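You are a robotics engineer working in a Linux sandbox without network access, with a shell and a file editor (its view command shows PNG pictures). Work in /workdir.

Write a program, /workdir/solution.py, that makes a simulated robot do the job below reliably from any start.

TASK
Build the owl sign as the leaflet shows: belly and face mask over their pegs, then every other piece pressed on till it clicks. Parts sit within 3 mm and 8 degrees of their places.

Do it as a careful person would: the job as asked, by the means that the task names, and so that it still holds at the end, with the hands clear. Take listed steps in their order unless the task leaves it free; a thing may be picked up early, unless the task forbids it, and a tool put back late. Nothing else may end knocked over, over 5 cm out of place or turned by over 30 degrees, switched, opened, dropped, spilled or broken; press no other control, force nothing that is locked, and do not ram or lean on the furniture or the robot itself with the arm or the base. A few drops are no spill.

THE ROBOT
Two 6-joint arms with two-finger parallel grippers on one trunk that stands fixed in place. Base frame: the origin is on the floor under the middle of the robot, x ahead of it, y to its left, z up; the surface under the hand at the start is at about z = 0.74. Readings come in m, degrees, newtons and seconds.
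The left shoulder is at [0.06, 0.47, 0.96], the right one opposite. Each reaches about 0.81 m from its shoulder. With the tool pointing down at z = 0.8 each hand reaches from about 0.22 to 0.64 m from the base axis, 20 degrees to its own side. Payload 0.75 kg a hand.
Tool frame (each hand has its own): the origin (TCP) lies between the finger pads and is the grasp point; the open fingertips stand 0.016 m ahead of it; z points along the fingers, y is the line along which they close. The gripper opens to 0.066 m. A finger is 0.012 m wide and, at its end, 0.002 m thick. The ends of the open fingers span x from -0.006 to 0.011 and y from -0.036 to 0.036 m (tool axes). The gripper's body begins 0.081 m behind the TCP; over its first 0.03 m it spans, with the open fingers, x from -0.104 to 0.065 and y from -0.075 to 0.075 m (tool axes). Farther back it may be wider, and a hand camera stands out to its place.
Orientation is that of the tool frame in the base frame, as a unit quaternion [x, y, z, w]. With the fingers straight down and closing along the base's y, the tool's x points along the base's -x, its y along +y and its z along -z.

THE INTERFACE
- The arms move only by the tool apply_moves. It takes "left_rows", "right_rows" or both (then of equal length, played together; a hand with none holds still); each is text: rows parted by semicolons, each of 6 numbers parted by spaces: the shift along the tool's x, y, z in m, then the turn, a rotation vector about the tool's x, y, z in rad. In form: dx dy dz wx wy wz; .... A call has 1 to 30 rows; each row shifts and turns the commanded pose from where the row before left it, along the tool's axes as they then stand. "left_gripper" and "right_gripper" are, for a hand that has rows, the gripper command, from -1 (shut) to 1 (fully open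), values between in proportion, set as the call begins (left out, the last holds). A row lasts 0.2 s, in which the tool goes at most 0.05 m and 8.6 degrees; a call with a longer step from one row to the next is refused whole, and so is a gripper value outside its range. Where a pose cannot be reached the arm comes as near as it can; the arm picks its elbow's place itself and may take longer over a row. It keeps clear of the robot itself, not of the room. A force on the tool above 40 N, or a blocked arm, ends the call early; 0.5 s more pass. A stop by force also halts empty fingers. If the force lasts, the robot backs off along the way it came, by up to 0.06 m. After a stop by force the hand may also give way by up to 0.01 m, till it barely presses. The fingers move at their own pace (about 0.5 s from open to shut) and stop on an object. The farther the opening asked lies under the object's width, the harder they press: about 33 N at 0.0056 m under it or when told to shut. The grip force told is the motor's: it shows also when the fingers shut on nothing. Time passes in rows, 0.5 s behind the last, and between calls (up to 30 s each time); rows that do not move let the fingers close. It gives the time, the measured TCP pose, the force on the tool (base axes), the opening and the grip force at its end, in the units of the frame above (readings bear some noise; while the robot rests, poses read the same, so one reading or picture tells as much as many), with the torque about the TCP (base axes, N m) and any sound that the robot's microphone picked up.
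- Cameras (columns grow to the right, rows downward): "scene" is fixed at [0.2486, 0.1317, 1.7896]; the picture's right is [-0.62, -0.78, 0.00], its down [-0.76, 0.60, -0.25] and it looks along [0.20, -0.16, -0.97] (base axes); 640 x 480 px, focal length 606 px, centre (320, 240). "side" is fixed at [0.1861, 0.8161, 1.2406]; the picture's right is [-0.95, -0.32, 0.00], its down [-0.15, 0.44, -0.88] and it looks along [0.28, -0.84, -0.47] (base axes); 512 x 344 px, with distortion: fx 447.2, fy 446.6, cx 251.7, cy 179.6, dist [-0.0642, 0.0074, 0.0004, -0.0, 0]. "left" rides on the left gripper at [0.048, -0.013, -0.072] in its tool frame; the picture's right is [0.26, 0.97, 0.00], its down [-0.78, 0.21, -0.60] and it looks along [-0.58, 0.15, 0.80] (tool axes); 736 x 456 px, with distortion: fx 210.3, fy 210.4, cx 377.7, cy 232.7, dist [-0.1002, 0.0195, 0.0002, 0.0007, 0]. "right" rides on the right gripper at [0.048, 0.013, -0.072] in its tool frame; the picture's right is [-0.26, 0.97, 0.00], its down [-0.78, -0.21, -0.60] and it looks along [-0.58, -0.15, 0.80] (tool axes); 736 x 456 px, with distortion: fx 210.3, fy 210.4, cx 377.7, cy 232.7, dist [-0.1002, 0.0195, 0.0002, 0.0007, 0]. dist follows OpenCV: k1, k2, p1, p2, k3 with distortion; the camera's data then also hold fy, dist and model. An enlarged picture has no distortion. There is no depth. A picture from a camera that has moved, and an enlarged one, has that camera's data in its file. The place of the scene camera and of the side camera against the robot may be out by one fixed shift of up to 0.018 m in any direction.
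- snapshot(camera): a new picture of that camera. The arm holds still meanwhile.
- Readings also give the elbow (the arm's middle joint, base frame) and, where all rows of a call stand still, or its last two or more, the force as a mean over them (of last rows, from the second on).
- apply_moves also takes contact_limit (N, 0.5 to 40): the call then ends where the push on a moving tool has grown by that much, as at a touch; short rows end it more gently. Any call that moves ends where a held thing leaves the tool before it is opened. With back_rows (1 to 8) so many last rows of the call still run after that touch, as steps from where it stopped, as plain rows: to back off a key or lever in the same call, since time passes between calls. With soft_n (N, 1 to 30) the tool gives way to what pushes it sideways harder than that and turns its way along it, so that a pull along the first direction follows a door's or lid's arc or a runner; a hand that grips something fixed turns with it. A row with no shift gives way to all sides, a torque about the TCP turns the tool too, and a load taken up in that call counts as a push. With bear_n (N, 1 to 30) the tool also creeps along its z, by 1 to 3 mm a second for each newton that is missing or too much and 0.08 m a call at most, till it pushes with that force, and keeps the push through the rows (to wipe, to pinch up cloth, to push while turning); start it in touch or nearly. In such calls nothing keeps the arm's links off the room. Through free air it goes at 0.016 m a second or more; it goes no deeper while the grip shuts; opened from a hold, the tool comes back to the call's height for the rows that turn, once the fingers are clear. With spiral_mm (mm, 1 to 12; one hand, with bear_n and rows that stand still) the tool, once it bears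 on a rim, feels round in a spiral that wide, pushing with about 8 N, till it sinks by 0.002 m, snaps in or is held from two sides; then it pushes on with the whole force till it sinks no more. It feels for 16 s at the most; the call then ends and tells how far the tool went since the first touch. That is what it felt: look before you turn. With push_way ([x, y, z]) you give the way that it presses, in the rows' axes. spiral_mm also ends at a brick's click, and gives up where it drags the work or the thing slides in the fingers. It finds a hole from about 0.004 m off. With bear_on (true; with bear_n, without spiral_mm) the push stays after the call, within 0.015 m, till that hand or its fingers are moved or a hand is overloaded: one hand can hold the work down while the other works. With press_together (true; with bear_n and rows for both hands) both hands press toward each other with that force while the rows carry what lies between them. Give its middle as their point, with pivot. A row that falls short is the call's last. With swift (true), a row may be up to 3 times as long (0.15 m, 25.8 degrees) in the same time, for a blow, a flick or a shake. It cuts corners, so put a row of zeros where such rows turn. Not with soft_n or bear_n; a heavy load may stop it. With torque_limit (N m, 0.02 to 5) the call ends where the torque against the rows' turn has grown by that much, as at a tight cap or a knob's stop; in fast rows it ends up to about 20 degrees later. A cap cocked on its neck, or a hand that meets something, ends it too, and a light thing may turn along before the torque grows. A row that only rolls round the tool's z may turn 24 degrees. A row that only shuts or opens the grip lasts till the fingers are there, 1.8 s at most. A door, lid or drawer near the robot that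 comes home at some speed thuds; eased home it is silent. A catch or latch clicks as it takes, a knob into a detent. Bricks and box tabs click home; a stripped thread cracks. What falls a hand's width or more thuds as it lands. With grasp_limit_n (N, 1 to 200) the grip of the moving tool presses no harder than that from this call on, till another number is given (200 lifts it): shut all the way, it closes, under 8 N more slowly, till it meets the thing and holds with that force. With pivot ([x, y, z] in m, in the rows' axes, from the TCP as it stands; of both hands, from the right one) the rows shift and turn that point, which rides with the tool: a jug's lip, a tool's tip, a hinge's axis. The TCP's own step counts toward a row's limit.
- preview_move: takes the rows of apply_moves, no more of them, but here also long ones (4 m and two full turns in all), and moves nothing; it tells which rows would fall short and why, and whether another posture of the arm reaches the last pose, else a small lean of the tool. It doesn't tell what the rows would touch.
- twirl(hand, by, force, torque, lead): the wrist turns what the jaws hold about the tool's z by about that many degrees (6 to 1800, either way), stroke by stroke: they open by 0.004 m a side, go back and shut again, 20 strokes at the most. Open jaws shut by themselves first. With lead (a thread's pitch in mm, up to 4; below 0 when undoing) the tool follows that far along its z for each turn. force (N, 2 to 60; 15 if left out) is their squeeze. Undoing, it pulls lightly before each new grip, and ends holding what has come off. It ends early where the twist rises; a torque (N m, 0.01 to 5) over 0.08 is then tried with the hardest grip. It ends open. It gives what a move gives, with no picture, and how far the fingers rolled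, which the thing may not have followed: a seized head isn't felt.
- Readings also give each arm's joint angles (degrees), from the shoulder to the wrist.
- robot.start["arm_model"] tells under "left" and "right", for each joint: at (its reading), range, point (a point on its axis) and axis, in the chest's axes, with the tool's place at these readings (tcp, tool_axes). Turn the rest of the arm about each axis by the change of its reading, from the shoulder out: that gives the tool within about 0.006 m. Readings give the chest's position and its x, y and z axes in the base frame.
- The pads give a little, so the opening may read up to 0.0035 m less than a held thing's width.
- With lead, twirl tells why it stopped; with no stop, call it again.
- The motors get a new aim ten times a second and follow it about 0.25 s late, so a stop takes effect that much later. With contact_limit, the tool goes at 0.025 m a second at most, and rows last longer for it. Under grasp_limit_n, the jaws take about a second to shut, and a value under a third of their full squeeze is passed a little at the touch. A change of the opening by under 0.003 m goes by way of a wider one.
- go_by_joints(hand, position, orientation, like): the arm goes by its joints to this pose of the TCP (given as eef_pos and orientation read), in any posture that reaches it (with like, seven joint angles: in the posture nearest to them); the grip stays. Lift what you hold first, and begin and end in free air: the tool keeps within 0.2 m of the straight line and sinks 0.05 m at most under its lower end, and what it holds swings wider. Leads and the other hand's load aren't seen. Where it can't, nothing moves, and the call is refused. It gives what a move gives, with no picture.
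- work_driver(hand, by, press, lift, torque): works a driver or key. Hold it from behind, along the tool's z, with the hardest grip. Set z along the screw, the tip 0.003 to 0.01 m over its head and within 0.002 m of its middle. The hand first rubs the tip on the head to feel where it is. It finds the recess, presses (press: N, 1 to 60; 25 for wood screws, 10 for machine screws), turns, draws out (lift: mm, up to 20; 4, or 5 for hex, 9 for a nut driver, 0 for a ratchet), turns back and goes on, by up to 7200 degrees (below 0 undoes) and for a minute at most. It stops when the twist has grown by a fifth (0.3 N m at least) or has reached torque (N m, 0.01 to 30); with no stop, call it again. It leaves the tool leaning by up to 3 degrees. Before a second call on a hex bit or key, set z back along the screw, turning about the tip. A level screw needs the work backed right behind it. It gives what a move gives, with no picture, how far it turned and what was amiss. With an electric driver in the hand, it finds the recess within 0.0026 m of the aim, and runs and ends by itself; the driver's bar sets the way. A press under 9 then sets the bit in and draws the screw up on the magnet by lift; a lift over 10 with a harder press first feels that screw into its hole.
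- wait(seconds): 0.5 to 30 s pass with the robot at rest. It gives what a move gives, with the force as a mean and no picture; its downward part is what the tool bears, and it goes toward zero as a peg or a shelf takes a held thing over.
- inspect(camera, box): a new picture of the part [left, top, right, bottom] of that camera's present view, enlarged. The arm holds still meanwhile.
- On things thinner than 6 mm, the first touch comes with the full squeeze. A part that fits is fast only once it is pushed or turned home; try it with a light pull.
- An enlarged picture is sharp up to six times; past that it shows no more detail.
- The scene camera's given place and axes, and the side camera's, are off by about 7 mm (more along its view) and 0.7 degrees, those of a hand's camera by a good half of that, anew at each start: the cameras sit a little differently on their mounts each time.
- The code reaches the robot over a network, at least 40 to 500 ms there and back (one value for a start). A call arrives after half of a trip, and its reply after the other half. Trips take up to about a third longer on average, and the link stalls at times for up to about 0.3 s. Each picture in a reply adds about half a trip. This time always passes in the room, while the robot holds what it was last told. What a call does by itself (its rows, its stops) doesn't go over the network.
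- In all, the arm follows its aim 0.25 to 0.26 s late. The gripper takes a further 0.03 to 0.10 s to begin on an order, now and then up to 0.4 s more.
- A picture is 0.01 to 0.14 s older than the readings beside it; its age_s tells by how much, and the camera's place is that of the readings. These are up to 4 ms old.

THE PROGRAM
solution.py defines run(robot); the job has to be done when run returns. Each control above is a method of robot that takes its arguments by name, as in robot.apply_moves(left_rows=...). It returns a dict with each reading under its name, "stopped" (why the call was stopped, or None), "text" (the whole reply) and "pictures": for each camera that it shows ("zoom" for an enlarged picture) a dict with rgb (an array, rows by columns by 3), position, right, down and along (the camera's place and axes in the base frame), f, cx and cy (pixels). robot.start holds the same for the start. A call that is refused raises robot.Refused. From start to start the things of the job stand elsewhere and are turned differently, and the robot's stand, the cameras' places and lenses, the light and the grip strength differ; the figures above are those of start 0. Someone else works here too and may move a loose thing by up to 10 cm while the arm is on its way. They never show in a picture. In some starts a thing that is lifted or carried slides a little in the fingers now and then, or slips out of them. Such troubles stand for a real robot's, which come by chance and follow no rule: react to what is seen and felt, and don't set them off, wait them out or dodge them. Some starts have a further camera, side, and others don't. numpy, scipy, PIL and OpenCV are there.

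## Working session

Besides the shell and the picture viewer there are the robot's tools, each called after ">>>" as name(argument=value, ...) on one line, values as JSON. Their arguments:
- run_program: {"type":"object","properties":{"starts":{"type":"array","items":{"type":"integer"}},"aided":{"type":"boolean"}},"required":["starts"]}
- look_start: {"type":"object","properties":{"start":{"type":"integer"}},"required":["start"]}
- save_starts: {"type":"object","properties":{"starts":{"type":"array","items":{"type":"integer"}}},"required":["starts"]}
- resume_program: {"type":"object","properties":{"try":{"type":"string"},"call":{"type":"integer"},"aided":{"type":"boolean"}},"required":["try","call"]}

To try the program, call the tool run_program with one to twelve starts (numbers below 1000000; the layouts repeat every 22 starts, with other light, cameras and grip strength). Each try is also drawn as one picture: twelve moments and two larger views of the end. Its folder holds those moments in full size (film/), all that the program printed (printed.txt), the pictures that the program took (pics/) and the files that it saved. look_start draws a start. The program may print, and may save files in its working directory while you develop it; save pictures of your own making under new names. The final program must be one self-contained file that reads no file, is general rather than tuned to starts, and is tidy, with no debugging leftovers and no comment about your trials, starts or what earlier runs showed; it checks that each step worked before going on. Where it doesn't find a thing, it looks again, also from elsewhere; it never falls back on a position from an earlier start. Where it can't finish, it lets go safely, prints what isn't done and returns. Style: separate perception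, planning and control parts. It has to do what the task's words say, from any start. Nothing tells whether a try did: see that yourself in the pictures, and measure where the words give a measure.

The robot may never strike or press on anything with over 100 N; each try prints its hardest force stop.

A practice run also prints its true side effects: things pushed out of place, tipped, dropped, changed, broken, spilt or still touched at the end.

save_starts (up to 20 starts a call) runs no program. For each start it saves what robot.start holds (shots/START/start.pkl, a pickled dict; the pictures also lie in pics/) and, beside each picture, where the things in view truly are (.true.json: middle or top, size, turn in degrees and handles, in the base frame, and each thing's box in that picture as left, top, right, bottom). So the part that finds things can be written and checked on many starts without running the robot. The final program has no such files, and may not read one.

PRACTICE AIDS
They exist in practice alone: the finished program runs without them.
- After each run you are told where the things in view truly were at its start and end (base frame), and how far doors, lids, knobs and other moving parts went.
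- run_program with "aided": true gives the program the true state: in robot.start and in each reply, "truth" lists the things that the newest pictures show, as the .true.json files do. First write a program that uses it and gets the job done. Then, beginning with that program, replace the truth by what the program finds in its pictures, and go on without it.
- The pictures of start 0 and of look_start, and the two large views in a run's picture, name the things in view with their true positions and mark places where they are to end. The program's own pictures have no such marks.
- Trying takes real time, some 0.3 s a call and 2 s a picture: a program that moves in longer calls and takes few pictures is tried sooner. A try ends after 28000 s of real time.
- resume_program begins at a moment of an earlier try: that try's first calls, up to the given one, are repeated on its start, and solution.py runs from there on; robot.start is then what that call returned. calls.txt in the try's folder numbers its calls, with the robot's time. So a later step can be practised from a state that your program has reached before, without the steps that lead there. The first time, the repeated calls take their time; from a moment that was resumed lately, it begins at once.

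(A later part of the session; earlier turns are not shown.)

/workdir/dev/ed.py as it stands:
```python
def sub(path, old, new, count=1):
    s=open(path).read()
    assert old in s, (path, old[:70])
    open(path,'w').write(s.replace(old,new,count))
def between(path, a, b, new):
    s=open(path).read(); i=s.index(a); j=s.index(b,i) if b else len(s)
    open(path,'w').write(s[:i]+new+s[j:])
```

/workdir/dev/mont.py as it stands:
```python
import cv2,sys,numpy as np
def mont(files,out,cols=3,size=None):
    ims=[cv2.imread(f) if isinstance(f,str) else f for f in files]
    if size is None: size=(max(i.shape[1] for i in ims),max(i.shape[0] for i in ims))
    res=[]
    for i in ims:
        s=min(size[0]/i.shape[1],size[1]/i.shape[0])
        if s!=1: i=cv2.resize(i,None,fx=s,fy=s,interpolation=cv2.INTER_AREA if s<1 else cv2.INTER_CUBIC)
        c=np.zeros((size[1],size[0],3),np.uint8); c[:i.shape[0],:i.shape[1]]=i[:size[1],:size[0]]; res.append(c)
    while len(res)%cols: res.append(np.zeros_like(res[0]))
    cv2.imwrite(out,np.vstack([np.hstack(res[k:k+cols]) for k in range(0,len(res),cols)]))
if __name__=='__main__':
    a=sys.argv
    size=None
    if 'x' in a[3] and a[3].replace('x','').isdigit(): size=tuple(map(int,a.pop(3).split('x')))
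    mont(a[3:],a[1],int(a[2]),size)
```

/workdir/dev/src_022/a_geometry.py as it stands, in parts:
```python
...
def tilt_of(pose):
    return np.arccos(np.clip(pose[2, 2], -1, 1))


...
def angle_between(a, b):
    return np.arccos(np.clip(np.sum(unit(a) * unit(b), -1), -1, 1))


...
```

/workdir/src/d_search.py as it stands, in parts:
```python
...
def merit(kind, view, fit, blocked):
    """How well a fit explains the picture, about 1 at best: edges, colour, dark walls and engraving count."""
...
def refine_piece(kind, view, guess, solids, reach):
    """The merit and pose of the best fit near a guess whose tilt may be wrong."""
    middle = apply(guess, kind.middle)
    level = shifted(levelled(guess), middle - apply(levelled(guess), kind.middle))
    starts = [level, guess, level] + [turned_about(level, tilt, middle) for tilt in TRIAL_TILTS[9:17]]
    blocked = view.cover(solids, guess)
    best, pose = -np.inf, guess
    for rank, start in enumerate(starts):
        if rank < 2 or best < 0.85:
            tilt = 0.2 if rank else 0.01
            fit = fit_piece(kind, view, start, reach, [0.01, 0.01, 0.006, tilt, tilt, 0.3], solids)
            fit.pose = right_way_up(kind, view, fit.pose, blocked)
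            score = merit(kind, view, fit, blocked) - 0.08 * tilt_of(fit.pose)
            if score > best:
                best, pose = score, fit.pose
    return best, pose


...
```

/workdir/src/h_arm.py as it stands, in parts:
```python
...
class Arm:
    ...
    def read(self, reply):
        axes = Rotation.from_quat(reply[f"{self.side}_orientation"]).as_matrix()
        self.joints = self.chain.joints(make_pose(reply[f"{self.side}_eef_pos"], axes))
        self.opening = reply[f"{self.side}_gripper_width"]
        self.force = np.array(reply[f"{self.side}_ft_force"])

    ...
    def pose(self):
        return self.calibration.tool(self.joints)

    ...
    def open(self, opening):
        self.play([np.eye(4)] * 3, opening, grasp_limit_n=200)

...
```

```bash
cd /workdir && cat dev/debug.py dev/lg.sh dev/sum.sh dev/build.sh; cat src/h_arm.py
```

```text
# ---- dev hooks -------------------------------------------------------------
import pickle, sys, time, os
np.set_printoptions(precision=1, suppress=True, linewidth=200)
LOGF = open('out.txt', 'w'); DUMP = []; NOW = {'t': 0, 'n': 0, 'truth': None}
def L(*a): LOGF.write(f"{NOW['n']:4d} {NOW['t']:6.1f} " + ' '.join(str(x) for x in a) + '\n'); LOGF.flush()
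def dd(a, b):
    d = difference(a, b); return np.r_[d[:3] * 1e3, np.degrees(d[3:])]
def callers(skip=2, n=3):
    f = sys._getframe(skip); names = []
    while f and len(names) < n:
        if not f.f_code.co_name.startswith(('<', 'w_')): names.append(f.f_code.co_name)
        f = f.f_back
    return '<'.join(names)
class Spy:
    def __init__(s, robot): s.__dict__['r'] = robot
    def __getattr__(s, name):
        f = getattr(s.r, name)
        if not callable(f) or name == 'Refused': return f
        def w_call(**k):
            r = f(**k); NOW['n'] += 1; NOW['t'] = r.get('time', NOW['t']); NOW['truth'] = r.get('truth', NOW['truth'])
            extra = [l for l in r['text'].split('\n') if not l.startswith(('left_', 'right_', 'time', 'chest', 'stops so far')) and 'joints allow' not in l]
            extra = extra if name == 'apply_moves' else [l for l in extra if l.startswith('heard')]
            if extra: L('  TEXT', extra, r['stopped'])
            return r
        return w_call
def wrap(owner, name):
    def deco(g):
        old = getattr(owner, name) if owner else globals()[name]
        def w_new(*a, **k): return g(old, *a, **k)
        if owner: setattr(owner, name, w_new)
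        else: globals()[name] = w_new
    return deco
@wrap(Arm, 'follow')
def w_follow(old, arm, poses, *a, **k):
    try: return old(arm, poses, *a, **k)
    finally: L(' mv', arm.side[0], callers(), 'p', arm.pose[:3, 3] * 1e3, 'err', dd(arm.pose, poses[-1]), 'F', arm.force, f'w {arm.opening*1e3:.1f}')
@wrap(Arm, 'creep')
def w_creep(old, arm, pose, *a, **k):
    try: return old(arm, pose, *a, **k)
    finally: L(' cr', arm.side[0], callers(n=2), 'err', dd(arm.pose, pose) if 'press' not in callers() else arm.pose[:3, 3] * 1e3, 'F', arm.force, f'w {arm.opening*1e3:.1f}')
@wrap(Arm, 'close')
def w_close(old, arm):
    p = arm.pose
    try: return old(arm)
    finally: L(' close', arm.side[0], 'moved', dd(arm.pose, p), 'F', arm.force, f'w {arm.opening*1e3:.1f}')
@wrap(Arm, 'open')
def w_open(old, arm, *a):
    p = arm.pose
    try: return old(arm, *a)
    finally: L(' open', arm.side[0], 'moved', dd(arm.pose, p), 'F', arm.force, f'w {arm.opening*1e3:.1f}')
@wrap(Arm, 'relax')
def w_relax(old, arm):
    p = arm.pose
    try: return old(arm)
    finally: L(' relax', arm.side[0], 'moved', dd(arm.pose, p), 'F', arm.force)
@wrap(Arm, 'lower')
def w_lower(old, arm, *a):
    r = old(arm, *a); L('lower', callers(n=1), f'left {r*1e3:.1f}'); return r
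@wrap(World, 'offset')
def w_offset(old, w, piece, place):
    r = old(w, piece, place)
    if r[0] < .02: L('offset', piece.kind.name, np.array(r) * 1e3, dd(inverse(w.plaque) @ piece.pose, place))
    return r
@wrap(Builder, 'mount')
def w_mount(old, b, kind, place):
    L('=== STEP', kind.name)
    try: old(b, kind, place); L('=== DONE', kind.name)
    except Setback as e: L('=== SETBACK', kind.name, e); raise
def overlay(tag, view, models, pose, solids=(), guess=None, **more):
    im = view.rgb.astype(np.uint8)[:, :, ::-1].copy(); blocked = view.cover(solids, pose)
    cv2.drawContours(im, cv2.findContours(blocked, cv2.RETR_LIST, cv2.CHAIN_APPROX_NONE)[0], -1, (255, 255, 0), 1)
    for model in models:
        e = Edges(view, [view.cover(solids, pose @ flat_pose(0, 0, model.floor)), view.cover(solids)], model, pose, .001)
        if len(e.points):
            px = view.project(apply(pose, e.points))
            for p, a, b, s in zip(px, np.sum((px - e.pixels) * e.across, -1), e.strength, e.scale):
                cv2.circle(im, tuple(np.rint(p * 16).astype(int).tolist()), 20, (0, 255, 0) if abs(a) < max(1, .00025 * s) and b > .3 else (0, 0, 255), -1, cv2.LINE_AA, 4)
    cv2.putText(im, f"{NOW['n']} {tag}", (4, 18), 0, .6, (255, 0, 255), 2)
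    cv2.imwrite(f"o{NOW['n']:04d}_{tag.split()[0]}.jpg", im, [cv2.IMWRITE_JPEG_QUALITY, 75])
    d = dict(view.__dict__); d['rgb'] = cv2.imencode('.jpg', view.rgb.astype(np.uint8), [cv2.IMWRITE_JPEG_QUALITY, 95, cv2.IMWRITE_JPEG_SAMPLING_FACTOR, cv2.IMWRITE_JPEG_SAMPLING_FACTOR_444])[1]; d['blocked'] = cv2.imencode('.png', view.blocked)[1]
    d['foreground'] = [np.float32(s) for s in view.foreground]
    DUMP.append(dict(n=NOW['n'], tag=tag, view=d, pose=pose, guess=guess, solids=[np.float32(s) for s in solids], truth=NOW['truth'], **more))
@wrap(None, 'refine_plaque')
def w_rp(old, view, guess, done, doubt):
    t = time.process_time(); f = old(view, guess, done, doubt)
    L('plaque', callers(), f'sup {f.support:.2f} n {f.count} e {f.error:.2f}', 'moved', dd(f.pose, guess), f'{time.process_time()-t:.1f}s')
    overlay('scene' if 'overview' in callers() else 'plaque', view, plaque_models(done), f.pose, mounted(f.pose, done), guess, done=len(done)); return f
@wrap(None, 'refine_piece')
def w_rq(old, kind, view, guess, solids, reach):
    t = time.process_time(); m, p = old(kind, view, guess, solids, reach)
    L('piece', kind.name, callers(), f'merit {m:.2f}', 'moved', dd(p, guess), 'at', p[:3, 3] * 1e3, f'tilt {np.degrees(tilt_of(p)):.1f} {time.process_time()-t:.1f}s')
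    overlay('piece ' + kind.name, view, [kind.model], p, solids, guess); return m, p
@wrap(Calibration, 'learn')
def w_learn(old, c, *a):
    r = old(c, *a); L('learn', f'{r:.1f}', np.degrees(c.errors[:6]), c.errors[6:12] * 1e3, np.degrees(c.errors[12:])); return r
@wrap(Planner, 'pick')
def w_pick(old, p, *a):
    t = time.process_time(); b = old(p, *a)
    L('pick', p.kind.name, f'cost {b.cost:.1f}', *((b.arm.side, 'q', np.degrees(b.arm.calibration.joints(b.pose)).round(), 'tip', apply(inverse(p.piece.pose) @ b.pose, TIP) * 1e3, f'lean {np.degrees(np.arcsin(-b.pose[2,0])):.0f} w {b.width*1e3:.1f}') if b.arm else ()), f'{time.process_time()-t:.1f}s'); return b
@wrap(None, 'refine_load')
def w_load(old, kind, view, guess, tool):
    t = time.process_time(); f = old(kind, view, guess, tool)
    L('load', kind.name, f'sup {f.support:.2f} n {f.count} e {f.error:.2f}', 'moved', dd(f.pose, guess), f'tilt {np.degrees(tilt_of(f.pose)):.1f}', 'tip', apply(inverse(f.pose) @ tool, TIP) * 1e3, f'{time.process_time()-t:.1f}s')
    overlay('load ' + kind.name, view, [kind.model], f.pose, guess=guess, tool=tool); return f
@wrap(Scout, 'survey')
def w_survey(old, b, *a, **k):
    r = old(b, *a, **k); w = b.world
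    L('survey', 'plaque', w.plaque[:3, 3] * 1e3, f'{np.degrees(yaw_of(w.plaque)):.1f}', *[f'{p.kind.name} {p.middle*1e3} t{np.degrees(tilt_of(p.pose)):.0f};' for p in w.loose]); return r
@wrap(Planner, 'nudge')
def w_nudge(old, p):
    r = old(p); L('nudge', p.kind.name, f'{r.cost:.1f}', *((r.arm.side, apply(r.poses[0], TIP) * 1e3, apply(r.poses[-1], TIP) * 1e3, f'lean {np.degrees(angle_between(r.poses[0, :3, 2], -UP)):.0f}') if r.arm else ())); return r
@wrap(None, 'find_patches')
def w_patches(old, *a):
    r = old(*a); L('patches', np.array(r) * 1e3 if r else ''); return r
@wrap(None, 'find_pieces')
def w_find(old, kinds, view, z, *a):
    r = old(kinds, view, z, *a)
    if 'survey' not in callers(n=4):
        L('find', callers(), *[f'{k.name} {m:.2f} {apply(p, k.middle) * 1e3} t{np.degrees(tilt_of(p)):.0f} n{p[:3, 2]}' for m, k, p in r])
        overlay('find ' + kinds[0].name, view, [r[0][1].model] if r else [], r[0][2] if r else np.eye(4), z=z)
    return r
_run = run
def run(robot):
    try: _run(Spy(robot))
    except BaseException:
        import traceback; L(traceback.format_exc()); print('CRASH', traceback.format_exc()[-200:])
    finally:
        L('TRUTH', *[f"{t['name']} {np.array(t['centre'])*1e3} y{t['yaw']} t{t['tilt']};" for t in NOW['truth'] or []])
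        pickle.dump(DUMP, open('dump.pkl', 'wb'))
#!/bin/bash
# lg.sh DIR from to [regex]
awk -v a=$2 -v b=$3 '$1>=a && $1<=b' runs/$1/out.txt | sed -E 's/ +/ /g; s/\[ /[/g' | grep -E "${4:-.}" | cut -c1-${5:-190}
#!/bin/bash
# sum.sh RUN : steps, setbacks, sounds
for d in runs/$1_start*; do echo "## $d"; grep -E "SETBACK|TEXT|DONE|Traceback|Error" $d/out.txt | sed -E "s/ +/ /g; s/TEXT \['heard: ([a-z ,]*)'\] None/<\1>/; s/=== //; s/DONE //; s/SETBACK/!!/; s/TEXT .*the held thing left.*/SLIP/" | awk '{ $2=""; printf "%s; ", $0}' | sed -E 's/ +/ /g' | cut -c1-${2:-1500}; echo; done
#!/bin/bash
# build.sh [extra files...] : solution.py = src + extras
cd /workdir; cat src/*.py "$@" > solution.py; python3 -c "import ast;ast.parse(open('solution.py').read())" && wc -l solution.py


# ----------------------------------------------------------------------------
# Control: one arm
# ----------------------------------------------------------------------------

class Arm:
    """Moves the tool to poses of the room, making up for false readings and for the joints' sag and friction."""

    # A joint rests at its aim plus SAG, less PLAY if it has been rising and plus PLAY if it has been falling.
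    SAG = np.radians([0, 0.5, -0.2, 0, 0.3, 0])
    PLAY = np.radians([0.13, 0.7, 0.2, 0.12, 0.15, 0.12])
    REVERSAL = np.radians([0.1, 0.4, 0.4, 0.3, 0.3, 0.3])
    WEIGHTS = np.array([1, 1, 0.6, 0.06, 0.06, 0.06])

    def __init__(self, link, side):
        self.link, self.side = link, side
        self.chain = Chain(link.start["arm_model"][side], link.start["chest position"])
        self.camera = Camera(link, side)
        self.read(link.start)
        self.calibration = Calibration(self.chain,
                                       inverse(self.chain.forward(self.joints)) @ self.camera.lens.given_pose)
        self.aim, self.way, self.is_parked = self.joints, np.zeros(6), False
        self.load = None

    def read(self, reply):
        axes = Rotation.from_quat(reply[f"{self.side}_orientation"]).as_matrix()
        self.joints = self.chain.joints(make_pose(reply[f"{self.side}_eef_pos"], axes))
        self.opening = reply[f"{self.side}_gripper_width"]
        self.force = np.array(reply[f"{self.side}_ft_force"])

    @property
    def pose(self):
        return self.calibration.tool(self.joints)

    @property
    def mount(self):
        return self.calibration.mount

    def held(self):
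        """The load as it now is in the room."""
        return Piece(self.load.kind, self.pose @ self.load.pose)

    def strain(self, poses):
        return self.chain.strain(self.calibration.joints(poses))

    def look(self, points):
        """An enlarged picture of these points, with the fingers as its foreground."""
        pixels = self.camera.pixels(apply(inverse(self.pose @ self.mount), points))
        view = self.camera.enlarge(pixels.min(0), pixels.max(0))
        self.joints = self.chain.joints(view.given_pose @ inverse(self.calibration.given_mount))
        view.pose = self.pose @ self.mount
        view.foreground = [apply(self.pose, rings) for rings in finger_solids(self.opening)]
        return view

    def play(self, steps, opening=None, **options):
        """Send rows, each a change of pose in the tool's axes."""
        rows = ";".join(" ".join(f"{value:.6f}" for value in (*step[:3, 3], *turn_vector(step[:3, :3])))
                        for step in steps)
        if opening is not None:
            options[f"{self.side}_gripper"] = float(np.clip(2 * opening / FULL_OPENING - 1, -1, 1))
        reply = self.link.call("apply_moves", **{f"{self.side}_rows": rows}, **options)
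        self.read(reply)
        if reply["stopped"] or "out of reach" in reply["text"]:
            self.aim = self.joints
            raise Setback(f"the {self.side} arm did not get through: {reply['stopped'] or 'out of reach'}")

    def aim_for(self, joints):
        return joints - self.SAG + self.PLAY * self.way

    def drive(self, aims, opening=None, touching=False):
        """Command these joint angles, one a row. Only while touching does the aim run ahead of the arm."""
        commands = subdivided(self.chain.forward(np.array([self.aim, *aims])), 0.045, 0.14)
        steps = inverse(commands[:-1]) @ commands[1:]
        self.is_parked = False
        for first in range(0, len(steps), 30):
            self.play(steps[first:first + 30], opening)
        self.aim = aims[-1] if touching else self.aim_for(self.joints)

    def follow(self, poses, pace, opening=None):
        """Go through the poses, by at most pace a row, taking up each joint's play where it turns back."""
        path = self.calibration.joints(subdivided([self.pose, *poses], pace))
        path = np.vstack([path[:-1], path[-2] + np.outer((0.6, 0.9, 1), path[-1] - path[-2])])
        aims = []
        for before, joints in zip(path, path[1:]):
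            self.way = np.clip(self.way + (joints - before) / self.REVERSAL, -1, 1)
            aims.append(self.aim_for(joints))
        self.drive(aims, opening)

    def creep(self, pose, drop, touching=False):
        """A slow step down by drop at most, which takes out most of the sideways error. The shoulder never rises."""
        here = self.pose
        effects = np.array([difference(self.calibration.tool(self.joints + probe), here) / 1e-4
                            for probe in 1e-4 * np.eye(6)])
        wanted = 0.65 * difference(pose, here)
        wanted[2] = np.clip(pose[2, 3] - here[2, 3], -drop, 0)
        move = lsq_linear(np.vstack([(effects * self.WEIGHTS).T, 0.03 * np.eye(6)]),
                          np.r_[wanted * self.WEIGHTS, np.zeros(6)], (np.where(np.arange(6) == 1, 0, -1), 1), "bvls").x
        way, self.way = self.way, np.clip(self.way + move / self.REVERSAL, -1, 1)
        shares = np.linspace(0, 1, 3 + int(-wanted[2] / (3 * MM)))[1:]
        self.drive(self.aim + np.outer(shares, move + self.PLAY * (self.way - way)), touching=touching)

    def miss(self, pose):
        """How far the tool is to the side of the pose, counting its turn too."""
        return norm(difference(self.pose, pose) * self.WEIGHTS * (1, 1, 0, 1, 1, 1))

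    def height_over(self, pose):
        return self.pose[2, 3] - pose[2, 3]

    def approach(self, pose, tolerance, opening=None):
        """Come down to just over the pose, and in line with it."""
        self.follow([shifted(pose, 14 * MM * UP), shifted(pose, 7 * MM * UP)], 8 * MM, opening)
        for _ in range(8):
            if self.miss(pose) < tolerance and self.height_over(pose) < 4 * MM:
                return
            self.creep(pose, np.clip(self.height_over(pose) - 3 * MM, 1.5 * MM, 8 * MM))
        if self.miss(pose) > 2.5 * tolerance:
            raise Setback(f"the {self.side} arm does not settle")

    def lower(self, pose, step):
        """Step down to the pose, pressing only lightly on what is in the way. Returns the height left."""
        stalls = 0
        while self.height_over(pose) > MM and stalls < 3:
            before = self.height_over(pose)
            self.creep(pose, step, touching=True)
            if before - self.height_over(pose) < 0.3 * min(step, before):
                stalls += 3 if self.force[2] > 9 else 1
            else:
                stalls = max(stalls - 0.5, 0)
        return self.height_over(pose)

    def relax(self):
        """Take off whatever push the arm has built up, leaving it where it is."""
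        self.way = np.zeros(6)
        self.drive(self.aim + np.outer((0.5, 1), self.aim_for(self.joints) - self.aim))

    def press(self, force, clicks, depth):
        """Bear down ever harder till the count of clicks is up to this one, or the force or the depth is reached."""
        start = self.pose
        for _ in range(16):
            if self.link.clicks >= clicks or self.force[2] > force or self.height_over(start) < -depth:
                break
            self.creep(shifted(self.pose, -0.01 * UP), 3 * MM, touching=True)

    def rise(self, height):
        goal = shifted(self.pose, height * UP)
        for _ in range(3):
            self.follow([goal], 6 * MM)
            if self.height_over(goal) > -0.012:
                break

    def open(self, opening):
        self.play([np.eye(4)] * 3, opening, grasp_limit_n=200)

    def close(self):
        """Shut gently, so that the piece can settle between the fingers, and then firmly."""
        self.play([np.eye(4)] * 6, 0.0, grasp_limit_n=6)
        self.play([np.eye(4)] * 3, 0.0, grasp_limit_n=200)
```

```bash
cd /workdir && ls runs | tail -30; dev/lg.sh runs/025_start679 840 960 '.' 200 | head -120
```

```text
022_start455
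022_start457
022_start460
022_start461
023_start12
023_start18
023_start19
023_start5
024_start18
024_start27
024_start40
024_start41
025_start660
025_start662
025_start665
025_start667
025_start668
025_start669
025_start671
025_start672
025_start673
025_start676
025_start678
025_start679
026_start669
026_start678
026_start679
027_start449
027_start669
027_start9awk: fatal: cannot open file `runs/runs/025_start679/out.txt' for reading: No such file or directory
```

```bash
cd /workdir && dev/lg.sh 025_start679 860 990 'piece|pick|SETB|STEP|survey|load|close|DONE' 220 | head -70
```

```text
 860 1720.2 close r moved [1.4 0.5 -0.9 0.5 0.2 -0.3] F [-1.4 -3.1 1.3] w 33.0
 862 1722.5 load right wing sup 1.00 n 135 e 0.17 moved [0.3 0. 0.3 -1.4 0.4 -0.5] tilt 1.0 tip [-1.1 6.4 -7.3] 0.1s
 864 1729.3 load right wing sup 0.99 n 134 e 0.15 moved [0.1 0. -0.2 0.3 1. 0.1] tilt 1.2 tip [-1. 6.4 -7. ] 0.1s
 876 1747.3 === DONE right wing
 876 1747.3 === STEP beak
 878 1758.3 mv r park<overview<survey p [248. -528.9 1018.5] err [-2. 1.1 -1.5 1.3 -1.6 0.1] F [1.2 -1.1 0.6] w 66.1
 882 1758.3 plaque overview<survey<locate sup 0.91 n 884 e 0.21 moved [-0. -0.1 -0.8 -0.1 -0.3 0.1] 0.3s
 882 1758.3 survey plaque [536.9 -20.5 759. ] -90.5 moon [598. 314.6 759.3] t2; eye [723.5 -283.3 750.3] t1; eye [374.4 -160.7 751.1] t4; branch [608.4 -348.4 759.8] t2; beak [463. -364.7 756.5] t36;
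 882 1758.3 pick beak cost 0.9 right q [8. 49. 76. 12. 83. -46.] tip [0.8 5.9 -5.1] lean -10 w 21.2 0.0s
 884 1768.6 piece beak see_piece<size_up<prepare merit 0.87 moved [-1.1 -0.5 -1.5 -34.9 -1.6 1.3] at [464. -364.7 755.3] tilt 0.9 0.2s
 884 1768.6 pick beak cost 1.8 right q [20. 50. 74. -12. 85. -18.] tip [0.9 5.7 -4.6] lean -30 w 21.2 0.0s
 886 1772.3 piece beak see_piece<size_up<prepare merit 0.84 moved [0. -0.8 -0. 33.7 -1.1 0.1] at [464. -365.5 755.3] tilt 34.3 1.5s
 886 1772.3 pick beak cost 1.7 right q [9. 47. 80. 11. 79. -46.] tip [0.8 5.9 -5.1] lean -9 w 21.2 0.1s
 888 1777.3 piece beak see_piece<size_up<prepare merit 0.86 moved [-0.1 0.6 -0.2 -34.4 0.5 -0.8] at [463.9 -365. 755.1] tilt 0.1 0.3s
 888 1777.3 pick beak cost 2.0 right q [20. 50. 75. -12. 85. -17.] tip [0.9 5.7 -4.1] lean -30 w 21.2 0.0s
 890 1781.2 piece beak see_piece<size_up<prepare merit 0.83 moved [0.3 -0.4 0.1 34.4 -0.4 0.7] at [464.2 -365.4 755.2] tilt 34.3 0.9s
 890 1781.2 pick beak cost 1.7 right q [9. 47. 79. 11. 79. -46.] tip [0.8 5.9 -5.1] lean -9 w 21.2 0.0s
 890 1781.2 === SETBACK beak the views of the beak disagree
 893 1787.6 === STEP beak
 894 1792.4 mv r park<overview<survey p [248.9 -529.3 1024.9] err [-1.1 0.7 4.9 0.2 -1.6 0.1] F [1.7 -0.7 0.7] w 66.1
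 898 1792.4 plaque overview<survey<locate sup 0.91 n 883 e 0.21 moved [0.1 0. -0.4 -0.1 -0.2 0. ] 0.3s
 898 1792.4 survey plaque [536.9 -20.5 759. ] -90.5 moon [598.1 314.7 759.3] t2; eye [723.5 -283.3 750.3] t1; eye [374.4 -160.7 751. ] t4; branch [608.4 -348.4 759.8] t3; beak [463. -364.7 756.5] t36;
 898 1792.4 pick beak cost 0.9 right q [8. 49. 77. 12. 83. -46.] tip [0.8 5.9 -5.1] lean -10 w 21.2 0.1s
 900 1803.1 piece beak see_piece<size_up<prepare merit 0.86 moved [-1.2 -0.6 -1.3 -35.3 -1.7 0.8] at [464. -364.8 755.4] tilt 0.3 0.3s
 900 1803.1 pick beak cost 1.8 right q [20. 50. 75. -12. 85. -18.] tip [0.9 5.7 -4.5] lean -30 w 21.2 0.1s
 902 1807.0 piece beak see_piece<size_up<prepare merit 0.83 moved [0.2 -0.3 -0.4 34.1 -0.8 0.4] at [464.2 -365.1 755.1] tilt 34.3 1.3s
 902 1807.0 pick beak cost 1.7 right q [9. 47. 80. 11. 79. -46.] tip [0.8 5.9 -5.1] lean -9 w 21.2 0.1s
 904 1811.9 piece beak see_piece<size_up<prepare merit 0.86 moved [-0.4 0.2 -0.3 -34.4 0.6 -0.8] at [463.8 -364.9 754.8] tilt 0.1 0.3s
 904 1811.9 pick beak cost 2.2 right q [20. 50. 75. -12. 85. -17.] tip [0.9 5.7 -3.7] lean -30 w 21.2 0.0s
 906 1815.7 piece beak see_piece<size_up<prepare merit 0.83 moved [0.4 -0.6 0.4 34.4 -0.5 0.8] at [464.2 -365.5 755.2] tilt 34.3 1.1s
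 906 1815.7 pick beak cost 1.7 right q [9. 47. 80. 11. 79. -46.] tip [0.8 5.9 -5.1] lean -9 w 21.2 0.1s
 906 1815.7 === SETBACK beak the views of the beak disagree
 909 1822.3 === STEP beak
 910 1827.2 mv r park<overview<survey p [249.2 -529.1 1023.8] err [-0.8 0.9 3.8 -0.2 -1.3 -0.3] F [1.9 -0.5 1.9] w 66.1
 914 1827.2 plaque overview<survey<locate sup 0.91 n 882 e 0.21 moved [0.1 0. -0.4 -0.1 -0.2 0. ] 0.3s
 914 1827.2 survey plaque [536.9 -20.5 759. ] -90.5 moon [598. 314.6 759.3] t2; eye [723.5 -283.3 750.3] t1; eye [374.4 -160.7 751.1] t4; branch [608.4 -348.4 759.8] t2; beak [463. -364.7 756.5] t36;
 914 1827.2 pick beak cost 0.9 right q [8. 49. 77. 12. 83. -46.] tip [0.8 5.9 -5.1] lean -10 w 21.2 0.1s
 916 1837.3 piece beak see_piece<size_up<prepare merit 0.86 moved [-1.4 -1. -2. -1.3 -3.2 0.3] at [463.7 -365.2 754.7] tilt 34.2 0.2s
 916 1837.3 pick beak cost 0.9 right q [9. 47. 80. 11. 78. -46.] tip [0.8 5.9 -5.1] lean -9 w 21.2 0.0s
 925 1851.8 close r moved [-1.7 0.4 -1.8 0.1 0.1 -0.1] F [-0.3 -0.5 2.6] w 20.1
 927 1854.2 load beak sup 0.94 n 41 e 0.13 moved [-0.7 -0.1 0.2 -0.7 0.4 -0.2] tilt 33.6 tip [0.3 5.9 -7.5] 0.1s
 930 1866.0 load beak sup 0.98 n 43 e 0.18 moved [0.1 0.1 -0.9 0.7 0.5 0.3] tilt 0.8 tip [0.6 5.8 -6.6] 0.0s
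 949 1890.9 piece beak see_piece<offset<seat merit 0.96 moved [-0.8 -0.6 1.2 -0.8 0.4 1.7] at [561.4 -18.8 783. ] tilt 0.0 0.1s
 958 1907.8 === DONE beak
 958 1907.8 === STEP eye
 961 1923.0 mv r park<overview<survey p [249.4 -529. 1021.5] err [-0.6 1. 1.5 1.2 -1.6 0.1] F [2.3 -0.7 -0.1] w 66.0
 965 1923.0 plaque overview<survey<locate sup 0.90 n 891 e 0.21 moved [-0.2 0.3 -0.7 -0.1 -0.2 0. ] 0.3s
 965 1923.0 survey plaque [539.4 -18.3 759. ] -90.3 moon [598.2 314.8 759.3] t2; eye [723.5 -283.3 750.3] t1; eye [374.4 -160.7 751.1] t4; branch [608.7 -348.5 759.3] t2;
 965 1923.0 pick eye cost 2.9 right q [58. 49. 81. -32. 75. -39.] tip [-1.1 2. -4.8] lean -36 w 37.0 0.3s
 968 1937.5 piece eye see_piece<size_up<prepare merit 0.96 moved [-0.2 0.6 -1.4 -3.3 -0.3 0. ] at [374.2 -160.1 749.7] tilt 1.0 0.2s
 968 1937.5 pick eye cost 3.6 right q [59. 51. 78. -33. 79. -39.] tip [-1.1 2. -4.8] lean -39 w 37.0 0.4s
 976 1951.4 close r moved [-0.2 -0.1 -0.3 -0.1 -0.4 0.2] F [-0.4 -1.1 3.5] w 35.3
 978 1953.8 load eye sup 1.00 n 143 e 0.14 moved [1. 0.5 0.2 -0.4 0.1 0.1] tilt 1.0 tip [-0.7 0.3 -5.2] 0.1s
 980 1961.2 load eye sup 1.00 n 143 e 0.13 moved [-0.1 -0.1 0. -0.1 -0.1 0.1] tilt 0.8 tip [-0.7 0.3 -5.2] 0.1s
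```

```bash
cd /workdir && dev/sum.sh 025 900
```

```text
## runs/025_start660
99 belly; 138 face mask; 172 <snap>; 175 left wing; 210 <snap>; 213 right wing; 249 <snap>; 252 beak; 286 <snap>; 289 eye; 324 <snap>; 327 eye; 362 <snap>; 365 moon; 419 <snap>; 422 branch; 

## runs/025_start662
59 !! belly the belly is not where it was; 96 belly; 158 face mask; 190 <snap>; 193 left wing; 251 <snap>; 254 right wing; 288 <snap>; 289 <pop>; 304 <snap>; 307 beak; 342 <snap>; 345 eye; 378 <snap>; 381 eye; 439 <snap>; 442 moon; 496 <snap>; 499 branch; 

## runs/025_start665
83 belly; 146 face mask; 183 <snap>; 186 left wing; 244 <snap>; 247 right wing; 298 !! beak the beak is not where it was; 362 <snap>; 365 beak; 421 <snap>; 424 eye; 461 <snap>; 464 eye; 500 <snap>; 503 moon; 539 <snap>; 542 branch; 

## runs/025_start667
104 belly; 146 face mask; 176 <snap>; 179 left wing; 214 <snap>; 217 right wing; 250 <snap>; 253 beak; 287 <snap>; 290 eye; 326 <snap>; 329 eye; 363 <snap>; 366 moon; 401 <snap>; 404 branch; 

## runs/025_start668
75 belly; 131 face mask; 162 <snap>; 165 left wing; 192 <snap>; 195 right wing; 246 <snap>; 249 beak; 282 <snap>; 285 eye; 314 <snap>; 317 eye; 373 <snap>; 376 moon; 406 <snap>; 409 branch; 

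## runs/025_start669
102 belly; 141 face mask; 163 !! left wing the left wing is not in the hand; 174 !! left wing no arm reaches there; 180 !! left wing no arm reaches there; 186 !! left wing no arm reaches there; 192 !! left wing no arm reaches there; 198 !! left wing no arm reaches there; 204 !! left wing no arm reaches there; 210 !! left wing no arm reaches there; 

## runs/025_start671
93 belly; 155 face mask; 188 <snap>; 191 left wing; 228 <snap>; 231 right wing; 267 <snap>; 270 beak; 326 <snap>; 329 eye; 364 <snap>; 367 eye; 422 <snap>; 425 moon; 461 <snap>; 464 branch; 

## runs/025_start672
94 belly; 141 SLIP; 141 !! face mask the left arm did not get through: stopped in row 4 (left hand): the held thing left the tool; the commanded pose is now the measured one; 185 face mask; 221 <snap>; 224 left wing; 261 <snap>; 264 right wing; 298 <snap>; 301 beak; 338 <snap>; 341 eye; 378 <snap>; 381 eye; 440 <snap>; 443 moon; 478 <snap>; 481 branch; 

## runs/025_start673
81 belly; 123 face mask; 157 <snap>; 160 left wing; 191 <snap>; 194 right wing; 247 <snap>; 250 beak; 283 <snap>; 286 eye; 320 <snap>; 323 eye; 399 <snap>; 402 moon; 459 <snap>; 462 branch; 

## runs/025_start676
96 belly; 110 !! face mask the face mask is not where it was; 133 SLIP; 133 !! face mask the left arm did not get through: stopped in row 8 (left hand): the held thing left the tool; the commanded pose is now the measured one; 179 face mask; 225 <snap>; 228 left wing; 285 <snap>; 288 right wing; 345 <snap>; 346 <pop>; 360 <snap>; 363 beak; 399 <snap>; 402 eye; 439 <snap>; 442 eye; 504 <snap>; 507 moon; 554 <snap>; 557 branch; 

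## runs/025_start678
90 belly; 145 face mask; 196 <snap>; 199 left wing; 252 <snap>; 255 right wing; 312 <snap>; 315 beak; 370 <snap>; 373 eye; 407 <snap>; 410 eye; 479 <snap>; 482 moon; 539 <snap>; 542 branch; 

## runs/025_start679
95 belly; 223 !! face mask no way of holding the face mask reaches its place; 329 !! face mask no way of holding the face mask reaches its place; 439 !! face mask no way of holding the face mask reaches its place; 550 !! face mask no way of holding the face mask reaches its place; 657 !! face mask no way of holding the face mask reaches its place; 702 SLIP; 702 !! face mask the left arm did not get through: stopped in row 3 (left hand): the held thing left the tool; the commanded pose is now the measured one; 745 !! face mask the face mask is not in the hand; 805 face mask; 839 <snap>; 842 left wing; 873 <snap>; 876 right wing; 890 !! beak the views of the beak disagree; 906 !! beak the views of the beak disagree; 944 <snap>; 945 <pop>; 955 <snap>; 958 beak; 993 <snap>; 996 eye; 1031 <snap>; 1034 eye; 1088 <snap>; 1091 moon; 1123 <snap>; 1126 branch; 
```

```bash
cd /workdir && cat dev/t18.py dev/lib.py; ls dev/src_022 | head -3
```

```text
# refit all dumped piece / load / plaque views of a run; compare with a saved baseline
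exec(open('/workdir/dev/lib.py').read())
import os
what,out=sys.argv[1],sys.argv[2]; R={}
for d in sorted(sum([glob.glob(f'runs/{r}_start*') for r in sys.argv[3:]],[])):
    for e in load_dump(d[5:]):
        if not e['tag'].startswith(what): continue
        t=time.process_time()
        if what=='piece': m,p=refine_piece(e['kind'],e['view'],e['guess'],e['solids'],5*MM)
        elif what=='load': f=refine_load(e['kind'],e['view'],e['guess'],e['tool']); m,p=f.support,f.pose
        else: f=refine_plaque(e['view'],e['guess'],STEPS[:e['done']],4*MM); m,p=f.support,f.pose
        R[d[5:],e['n'],e['tag']]=(m,p,time.process_time()-t)
pickle.dump(R,open(f'/tmp/{what}_{out}.pkl','wb'))
print(what,len(R),'mean',np.mean([r[0] for r in R.values()]).round(3),'time',np.mean([r[2] for r in R.values()]).round(2))
if out!='old' and os.path.exists(f'/tmp/{what}_old.pkl'):
    O=pickle.load(open(f'/tmp/{what}_old.pkl','rb'))
    for k,r in R.items():
        o=O[k]; d=dd(r[1],o[1]); d[5]*='eye' not in k[2]
        if abs(o[0]-r[0])>.12 or norm(d[:3])>1.5 or norm(d[3:])>4 or r[0]<.7: print(*k,f'{o[0]:.2f}->{r[0]:.2f}',d.round(1))
import sys,glob,pickle,time,json
for f in sorted(glob.glob('/workdir/src/*.py')): exec(compile(open(f).read(),f,'exec'))
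np.set_printoptions(precision=2,suppress=True,linewidth=200)
sys.path.insert(0,'/workdir/dev')
from mont import mont
def draw(view,m,pose,solids=(),reach=.001,im=None):
    if im is None: im=view.rgb.astype(np.uint8)[:,:,::-1].copy()
    e=Edges(view,[view.cover(solids,pose@flat_pose(0,0,m.floor)),view.cover(solids)],m,pose,reach)
    if not len(e.points): return im
    px=view.project(apply(pose,e.points))
    for p,a,b,s in zip(px,np.sum((px-e.pixels)*e.across,-1),e.strength,e.scale):
        cv2.circle(im,tuple(np.rint(p*16).astype(int).tolist()),20,(0,255,0) if abs(a)<max(1,.00025*s) and b>.3 else (0,0,255),-1,cv2.LINE_AA,4)
    return im
def rpose(r,h): return make_pose(r[h+'_eef_pos'],Rotation.from_quat(r[h+'_orientation']).as_matrix())
def dd(a,b):
    d=difference(a,b); return np.r_[d[:3]*1e3,np.degrees(d[3:])]
def to_view(d):
    v=View.__new__(View); v.foreground=[]; v.__dict__.update(d); v.rgb=v.rgb.astype(np.float32); return v
def load_mosaic(f):
    d,t=pickle.load(open(f,'rb')); return to_view(d),t
def load_dump(d):
    D=pickle.load(open(f'/workdir/runs/{d}/dump.pkl','rb'))
    for e in D:
        v=dict(e['view']); v['rgb']=cv2.imdecode(v['rgb'],1); v['blocked']=cv2.imdecode(v['blocked'],0); e['view']=to_view(v); e['run']=d
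        e['kind']=next((k for k in KINDS if e['tag'].endswith(k.name)),None)
    return D
a_geometry.py
b_models.py
c_vision.py
```

```bash
cd /workdir && time python3 dev/t18.py piece old 022 025 && python3 - <<'E'
exec(open('dev/ed.py').read())
sub('src/d_search.py','''            score = merit(kind, view, fit, blocked) - 0.08 * tilt_of(fit.pose)
            if score > best:''','''            score = merit(kind, view, fit, blocked) - 0.08 * angle_between(fit.pose[:3, 2], guess[:3, 2])
            if score > best:''')
E
python3 dev/t18.py piece new 022 025
```

```text
piece 425 mean 0.975 time 0.44
piece 425 mean 0.975 time 0.44
022_start440 92 piece face mask -0.06->-0.06 [0. 0. 0. 0. 0. 0.]
022_start450 57 piece belly -0.08->-0.08 [0. 0. 0. 0. 0. 0.]
022_start450 382 piece moon 0.68->0.67 [0. 0. 0. 0. 0. 0.]
022_start450 383 piece moon 0.67->0.68 [0. 0. 0. 0. 0. 0.]
022_start460 59 piece belly -0.14->-0.14 [ 3.1 -4.1 -1.1  2.  32.8  1.6]
022_start461 183 piece right wing -0.00->-0.03 [  1.7   1.2   1.1 -20.2 -20.4  -0.5]
025_start662 58 piece belly -0.07->-0.07 [0. 0. 0. 0. 0. 0.]
025_start665 297 piece beak -0.00->-0.00 [ 0.2  0.2 -0.2  3.8  6.  -1.2]
025_start676 109 piece face mask -0.12->-0.13 [0. 0. 0. 0. 0. 0.]
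025_start679 884 piece beak 0.87->0.88 [-0.1 -0.6 -0.7 33.6 -1.7 -0. ]
025_start679 888 piece beak 0.87->0.89 [-0.1 -0.7 -0.4 34.3 -1.2  0.7]
025_start679 900 piece beak 0.86->0.89 [-0.1 -0.6 -0.5 33.7 -1.8  0.3]
025_start679 904 piece beak 0.87->0.90 [-0.1 -0.7 -0.3 34.3 -1.1  0.7]
real	4m4.591s
user	3m39.383s
sys	0m5.830s
```

```bash
cd /workdir && dev/lg.sh 025_start665 247 330 'piece|pick|SETB|STEP|survey|load|close|DONE|find|patches|shove' 260 | head -50; echo; dev/lg.sh 025_start672 94 150 'piece|pick|SETB|STEP|survey|load|close|DONE|find|TEXT' 200; echo; dev/lg.sh 025_start676 96 140 'piece|pick|SETB|STEP|survey|load|close|DONE|find|TEXT' 200
```

```text
 247 494.0 === DONE right wing
 247 494.0 === STEP beak
 249 505.8 mv l park<overview<survey p [251. 528.8 1020.4] err [1. -1.2 0.4 -1.1 -1.6 -0.5] F [2.6 0.1 1.1] w 65.9
 255 505.8 plaque overview<survey<locate sup 0.89 n 876 e 0.22 moved [0.3 -0.3 0.5 0.1 -0.2 0.1] 0.3s
 255 505.8 survey plaque [455. 69.1 759. ] -89.6 moon [394.7 230.2 760.4] t7; eye [502.9 -261.2 759.2] t1; eye [502.7 -84.1 759.1] t0; branch [493.9 -149.9 760.1] t3;
 255 505.8 patches [[314.9 -73.5 756. ]
 258 524.6 find note_pieces<search<locate
 262 540.3 find note_pieces<search<locate
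 264 546.4 find note_pieces<search<locate beak 0.85 [309.9 -73.8 751.1] t90 n[-1. 0.1 -0. ]
 265 553.2 mv r park<travel<shove p [248. -528.5 1018.8] err [-2. 1.5 -1.2 0.5 -0.9 -0. ] F [1.7 -0.6 0.1] w 65.9
 267 563.1 mv l travel<shove<prepare p [298.1 -69.3 796.2] err [-3.7 1.2 -6.4 0.6 0.9 -0. ] F [-1. 3.8 -0.2] w 0.1
 268 564.7 mv l approach<shove<prepare p [305.2 -69.9 794.6] err [3.4 0.6 3. -0.4 -0.3 -0.1] F [-0.4 -2. 1.1] w 0.1
 269 566.2 cr l approach<shove err [2.7 0.8 2.5 -0.4 -0.1 0.1] F [-1. 0.9 1.4] w 0.1
 270 567.4 cr l approach<shove err [0.1 0.5 1. -0.2 0.1 -0.2] F [-0.3 1.4 0.9] w 0.1
 271 568.7 cr l lower<shove err [-0.4 1.5 6.7 0.1 0.2 -0. ] F [-1.4 2.5 1.1] w 0.1
 272 570.0 cr l lower<shove err [-1.3 1.2 2.3 0.3 0.1 -0.1] F [-1.5 2.9 2.2] w 0.1
 273 571.1 cr l lower<shove err [-1.4 1.5 -1.9 0.6 0.2 -0.1] F [-2.1 3.6 0.6] w 0.1
 273 571.1 lower shove left -1.9
 274 575.9 mv l shove<prepare<fetch p [317.7 -82. 771.7] err [-25.8 -7.7 -0.9 0.8 1.3 -1.6] F [-7.6 4.1 5.4] w 0.1
 276 579.4 mv l rise<shove<prepare p [341.6 -70.6 796. ] err [23.6 12. -6.1 0.3 -1. 2. ] F [1.8 -3.5 -2.7] w 0.1
 278 587.5 mv l park<overview<survey p [249.5 529. 1019.7] err [-0.5 -1. -0.3 -1.2 -0.9 -0.3] F [2. -0.4 0.9] w 66.1
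 284 587.5 plaque overview<survey<locate sup 0.89 n 874 e 0.21 moved [0.1 0. 0.4 0. -0.3 0. ] 0.4s
 284 587.5 survey plaque [455.1 69.1 759. ] -89.6 eye [503. -261.3 759.3] t1; eye [502.8 -84. 759.3] t1; moon [394.8 230.2 760.4] t7; branch [494.1 -149.9 759.9] t4;
 284 587.5 patches [[315.3 -74.1 756. ]
 287 607.3 find note_pieces<search<locate
 291 623.1 find note_pieces<search<locate
 293 629.3 find note_pieces<search<locate beak 0.58 [316. -75. 746.6] t8 n[0.1 -0. 1. ]
 293 629.3 pick beak cost 3.1 left q [-59. 55. 60. -19. 55. -97.] tip [1.3 4.8 -4.7] lean -19 w 21.2 0.7s
 297 646.5 piece beak see_piece<size_up<prepare merit -0.00 moved [-0.2 1.5 0.2 -2.1 -7.9 -1.5] at [305.1 -71. 760.4] tilt 0.0 0.6s
 298 646.5 find see_piece<size_up<prepare
 298 646.5 === SETBACK beak the beak is not where it was
 301 653.0 === STEP beak
 302 659.6 mv l park<overview<survey p [246.5 530.6 1018.5] err [-3.5 0.6 -1.5 -1.6 -1.4 0.2] F [2. 0.7 0.5] w 66.1
 308 659.6 plaque overview<survey<locate sup 0.89 n 875 e 0.21 moved [0. 0. 0.4 0. -0.3 -0. ] 0.3s
 308 659.6 survey plaque [455.1 69.1 759. ] -89.6 eye [503. -261.2 759.3] t1; eye [502.8 -84.1 759.3] t1; moon [394.8 230.2 760.4] t8; branch [494.1 -150. 759.8] t3;
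 308 659.6 patches [[315.9 -73.9 756. ]
 311 678.3 find note_pieces<search<locate
 315 694.0 find note_pieces<search<locate
 317 700.1 find note_pieces<search<locate beak 0.83 [308.9 -74.9 751.7] t90 n[-1. 0. -0.]
 318 707.7 mv r travel<shove<prepare p [300.3 -72.9 799.8] err [-0.7 -0.7 -1. -0.2 0.4 -0. ] F [-1.9 -3.5 1. ] w 0.0
 319 709.3 mv r approach<shove<prepare p [302.5 -71. 791.6] err [1.5 1.3 1.7 0.1 -0.2 0. ] F [-0.1 -0.8 0.7] w 0.0
 320 710.6 cr r approach<shove err [1.1 1.1 4.6 0.5 -0.4 0. ] F [0. 0. 0.5] w 0.0
 321 711.8 cr r approach<shove err [-0.2 -0.8 0.7 -0.2 0.1 -0.1] F [0.4 0. 0. ] w 0.0
 322 713.1 cr r lower<shove err [-1.1 -1.7 7.8 -0.5 0.3 -0. ] F [-1.5 -1.8 1.2] w 0.0
 323 714.5 cr r lower<shove err [-1.4 -1.6 1.3 -0.7 0.3 -0. ] F [-1.4 -2.5 1.1] w 0.0
 324 715.6 cr r lower<shove err [-0.1 1.5 1. -0. 0.1 -0. ] F [-0.4 -0.4 1.3] w 0.0
 325 716.8 cr r lower<shove err [0.7 2.7 0.6 0.4 -0.1 0.1] F [0.2 1.8 1.5] w 0.0
 325 716.8 lower shove left 0.6
 326 721.3 mv r shove<prepare<fetch p [332.4 -65.6 774.5] err [-10.5 6.7 3.7 -0. 0.4 0.6] F [-6.5 -4.5 8.2] w 0.0
 328 724.8 mv r rise<shove<prepare p [341.1 -72.5 797. ] err [4.2 -6.2 -7.4 -1. 0.4 -0.7] F [-0.3 0.2 -2.2] w 0.0

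 94 177.2 piece belly see_piece<offset<seat merit 1.23 moved [0.2 -0.1 -4.2 -0.7 -0.3 -0. ] at [457.3 -44. 772.3] tilt 0.5 0.2s
 94 177.2 === DONE belly
 94 177.2 === STEP face mask
 96 188.4 mv l park<overview<survey p [247.8 530.8 1018. ] err [-2.2 0.8 -2. -1.3 -1.3 0.2] F [0.9 0.7 1.5] w 65.8
 105 188.4 plaque overview<survey<locate sup 0.97 n 888 e 0.17 moved [0.1 0.3 -0.2 -0. -0.1 -0. ] 0.2s
 105 188.4 survey plaque [493.6 -44.3 759. ] -90.9 left wing [542. 176.5 759.4] t1; right wing [607.3 -289.4 760.2] t3; face mask [661.7 158. 755.5] t8; moon [413.7 152. 759.5] t2; beak [539.3 -255.5 
 105 188.4 pick face mask cost inf 0.1s
 109 210.9 piece face mask see_piece<size_up<prepare merit 0.92 moved [0. -0.1 -0.5 -0. 0.1 0. ] at [664.2 156.9 754.6] tilt 8.3 0.2s
 109 210.9 pick face mask cost inf 0.1s
 121 257.4 mv l park<overview<survey p [249.1 531.8 1020.7] err [-0.9 1.8 0.7 -0.6 -1.7 -0. ] F [1.9 0.7 0.9] w 65.4
 130 257.4 plaque overview<survey<locate sup 0.97 n 890 e 0.17 moved [0. -0. -0.1 -0. -0. -0. ] 0.2s
 130 257.4 survey plaque [493.6 -44.3 759. ] -90.9 left wing [542. 176.5 759.4] t1; right wing [607.3 -289.4 760.2] t3; face mask [688.6 169.4 750. ] t0; moon [413.7 152. 759.5] t2; beak [539.3 -255.5
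 130 257.4 pick face mask cost 5.2 left q [-14. 64. 48. -35. 48. -120.] tip [-26.2 -0.8 -5.1] lean -35 w 56.0 0.1s
 133 273.8 piece face mask see_piece<size_up<prepare merit 0.92 moved [-0.1 -0.1 -0.9 -0.1 0.4 -0.1] at [691.2 170. 749.2] tilt 0.3 0.3s
 133 273.8 pick face mask cost 5.4 left q [-14. 65. 47. -35. 49. -120.] tip [-26.2 -0.8 -5.1] lean -35 w 56.0 0.1s
 140 285.5 close l moved [0.4 -0.1 0.3 0. -0.3 -0.1] F [-4.6 1.3 1.3] w 51.5
 141 287.1 TEXT ['stopped in row 4 (left hand): the held thing left the tool; the commanded pose is now the measured one'] stopped in row 4 (left hand): the held thing left the tool; the commanded pos
 141 287.1 === SETBACK face mask the left arm did not get through: stopped in row 4 (left hand): the held thing left the tool; the commanded pose is now the measured one
 144 291.9 === STEP face mask
 146 300.9 mv l park<overview<survey p [249. 528.8 1025.6] err [-1. -1.2 5.6 -0.3 -1.7 0.1] F [1.6 0.4 1.4] w 65.8

 96 209.1 piece belly see_piece<offset<seat merit 1.25 moved [-1.8 1.8 -3.5 -0.9 -0.3 -0.5] at [452.4 18.8 771.5] tilt 0.6 0.2s
 96 209.1 === DONE belly
 96 209.1 === STEP face mask
 98 221.8 mv l park<overview<survey p [248.1 529.2 1021. ] err [-1.9 -0.8 1. -1.2 -1.2 0.3] F [2.3 0.6 1.4] w 65.9
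 107 221.8 plaque overview<survey<locate sup 0.92 n 847 e 0.18 moved [-0.1 -0.1 0.3 0. -0. 0. ] 0.2s
 107 221.8 survey plaque [488.6 18.4 759. ] -90.4 right wing [293.4 21.1 751.8] t3; left wing [441.1 353.3 759.1] t1; eye [274.4 -102.7 750.6] t2; eye [366.8 -281.2 759.4] t2; beak [564.8 -164.4 759.6
 107 221.8 pick face mask cost 1.1 left q [-36. 37. 103. -29. 58. -40.] tip [31.2 1. -5.1] lean -28 w 53.0 0.1s
 109 240.2 piece face mask see_piece<size_up<prepare merit -0.08 moved [-7.6 8. -6.2 0.6 7.2 -21.7] at [334.8 174.4 750.9] tilt 0.1 1.2s
 110 240.2 find see_piece<size_up<prepare
 110 240.2 === SETBACK face mask the face mask is not where it was
 113 248.2 === STEP face mask
 114 252.8 mv l park<overview<survey p [248.5 531.7 1021.9] err [-1.5 1.7 1.9 -0.6 -1. 0.2] F [1.6 0.3 0.5] w 65.9
 123 252.8 plaque overview<survey<locate sup 0.92 n 846 e 0.18 moved [0. 0. -0.1 0. -0. 0. ] 0.3s
 123 252.8 survey plaque [488.6 18.4 759. ] -90.4 right wing [293.4 21.1 751.9] t3; left wing [441.1 353.3 759.1] t1; eye [274.4 -102.7 750.6] t2; eye [366.8 -281.2 759.4] t2; moon [671. 138. 750.5] t
 123 252.8 pick face mask cost 1.4 left q [-36. 38. 99. -7. 68. -14.] tip [-27. 0.2 -5.9] lean -25 w 53.0 0.1s
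 125 271.2 piece face mask see_piece<size_up<prepare merit 0.91 moved [1.5 1.2 -0.1 -0.4 -0.2 -0. ] at [297.2 249.2 750.1] tilt 0.3 0.2s
 125 271.2 pick face mask cost 1.5 left q [-36. 38. 100. -7. 68. -14.] tip [-27. 0.2 -5.9] lean -25 w 53.0 0.1s
 132 284.6 close l moved [0.6 -0.7 -0.5 -0. 0. -0. ] F [1. 0. 5.9] w 51.8
 133 287.1 TEXT ['stopped in row 8 (left hand): the held thing left the tool; the commanded pose is now the measured one'] stopped in row 8 (left hand): the held thing left the tool; the commanded pos
 133 287.1 === SETBACK face mask the left arm did not get through: stopped in row 8 (left hand): the held thing left the tool; the commanded pose is now the measured one
 136 292.6 === STEP face mask
 137 297.6 mv l park<overview<survey p [247.8 528.2 1023.4] err [-2.2 -1.8 3.4 -0.2 -1.1 0.1] F [2.6 -1. 0.6] w 66.0
```

```bash
cd /workdir && dev/build.sh dev/debug.py
```

```text
2205 solution.py
```

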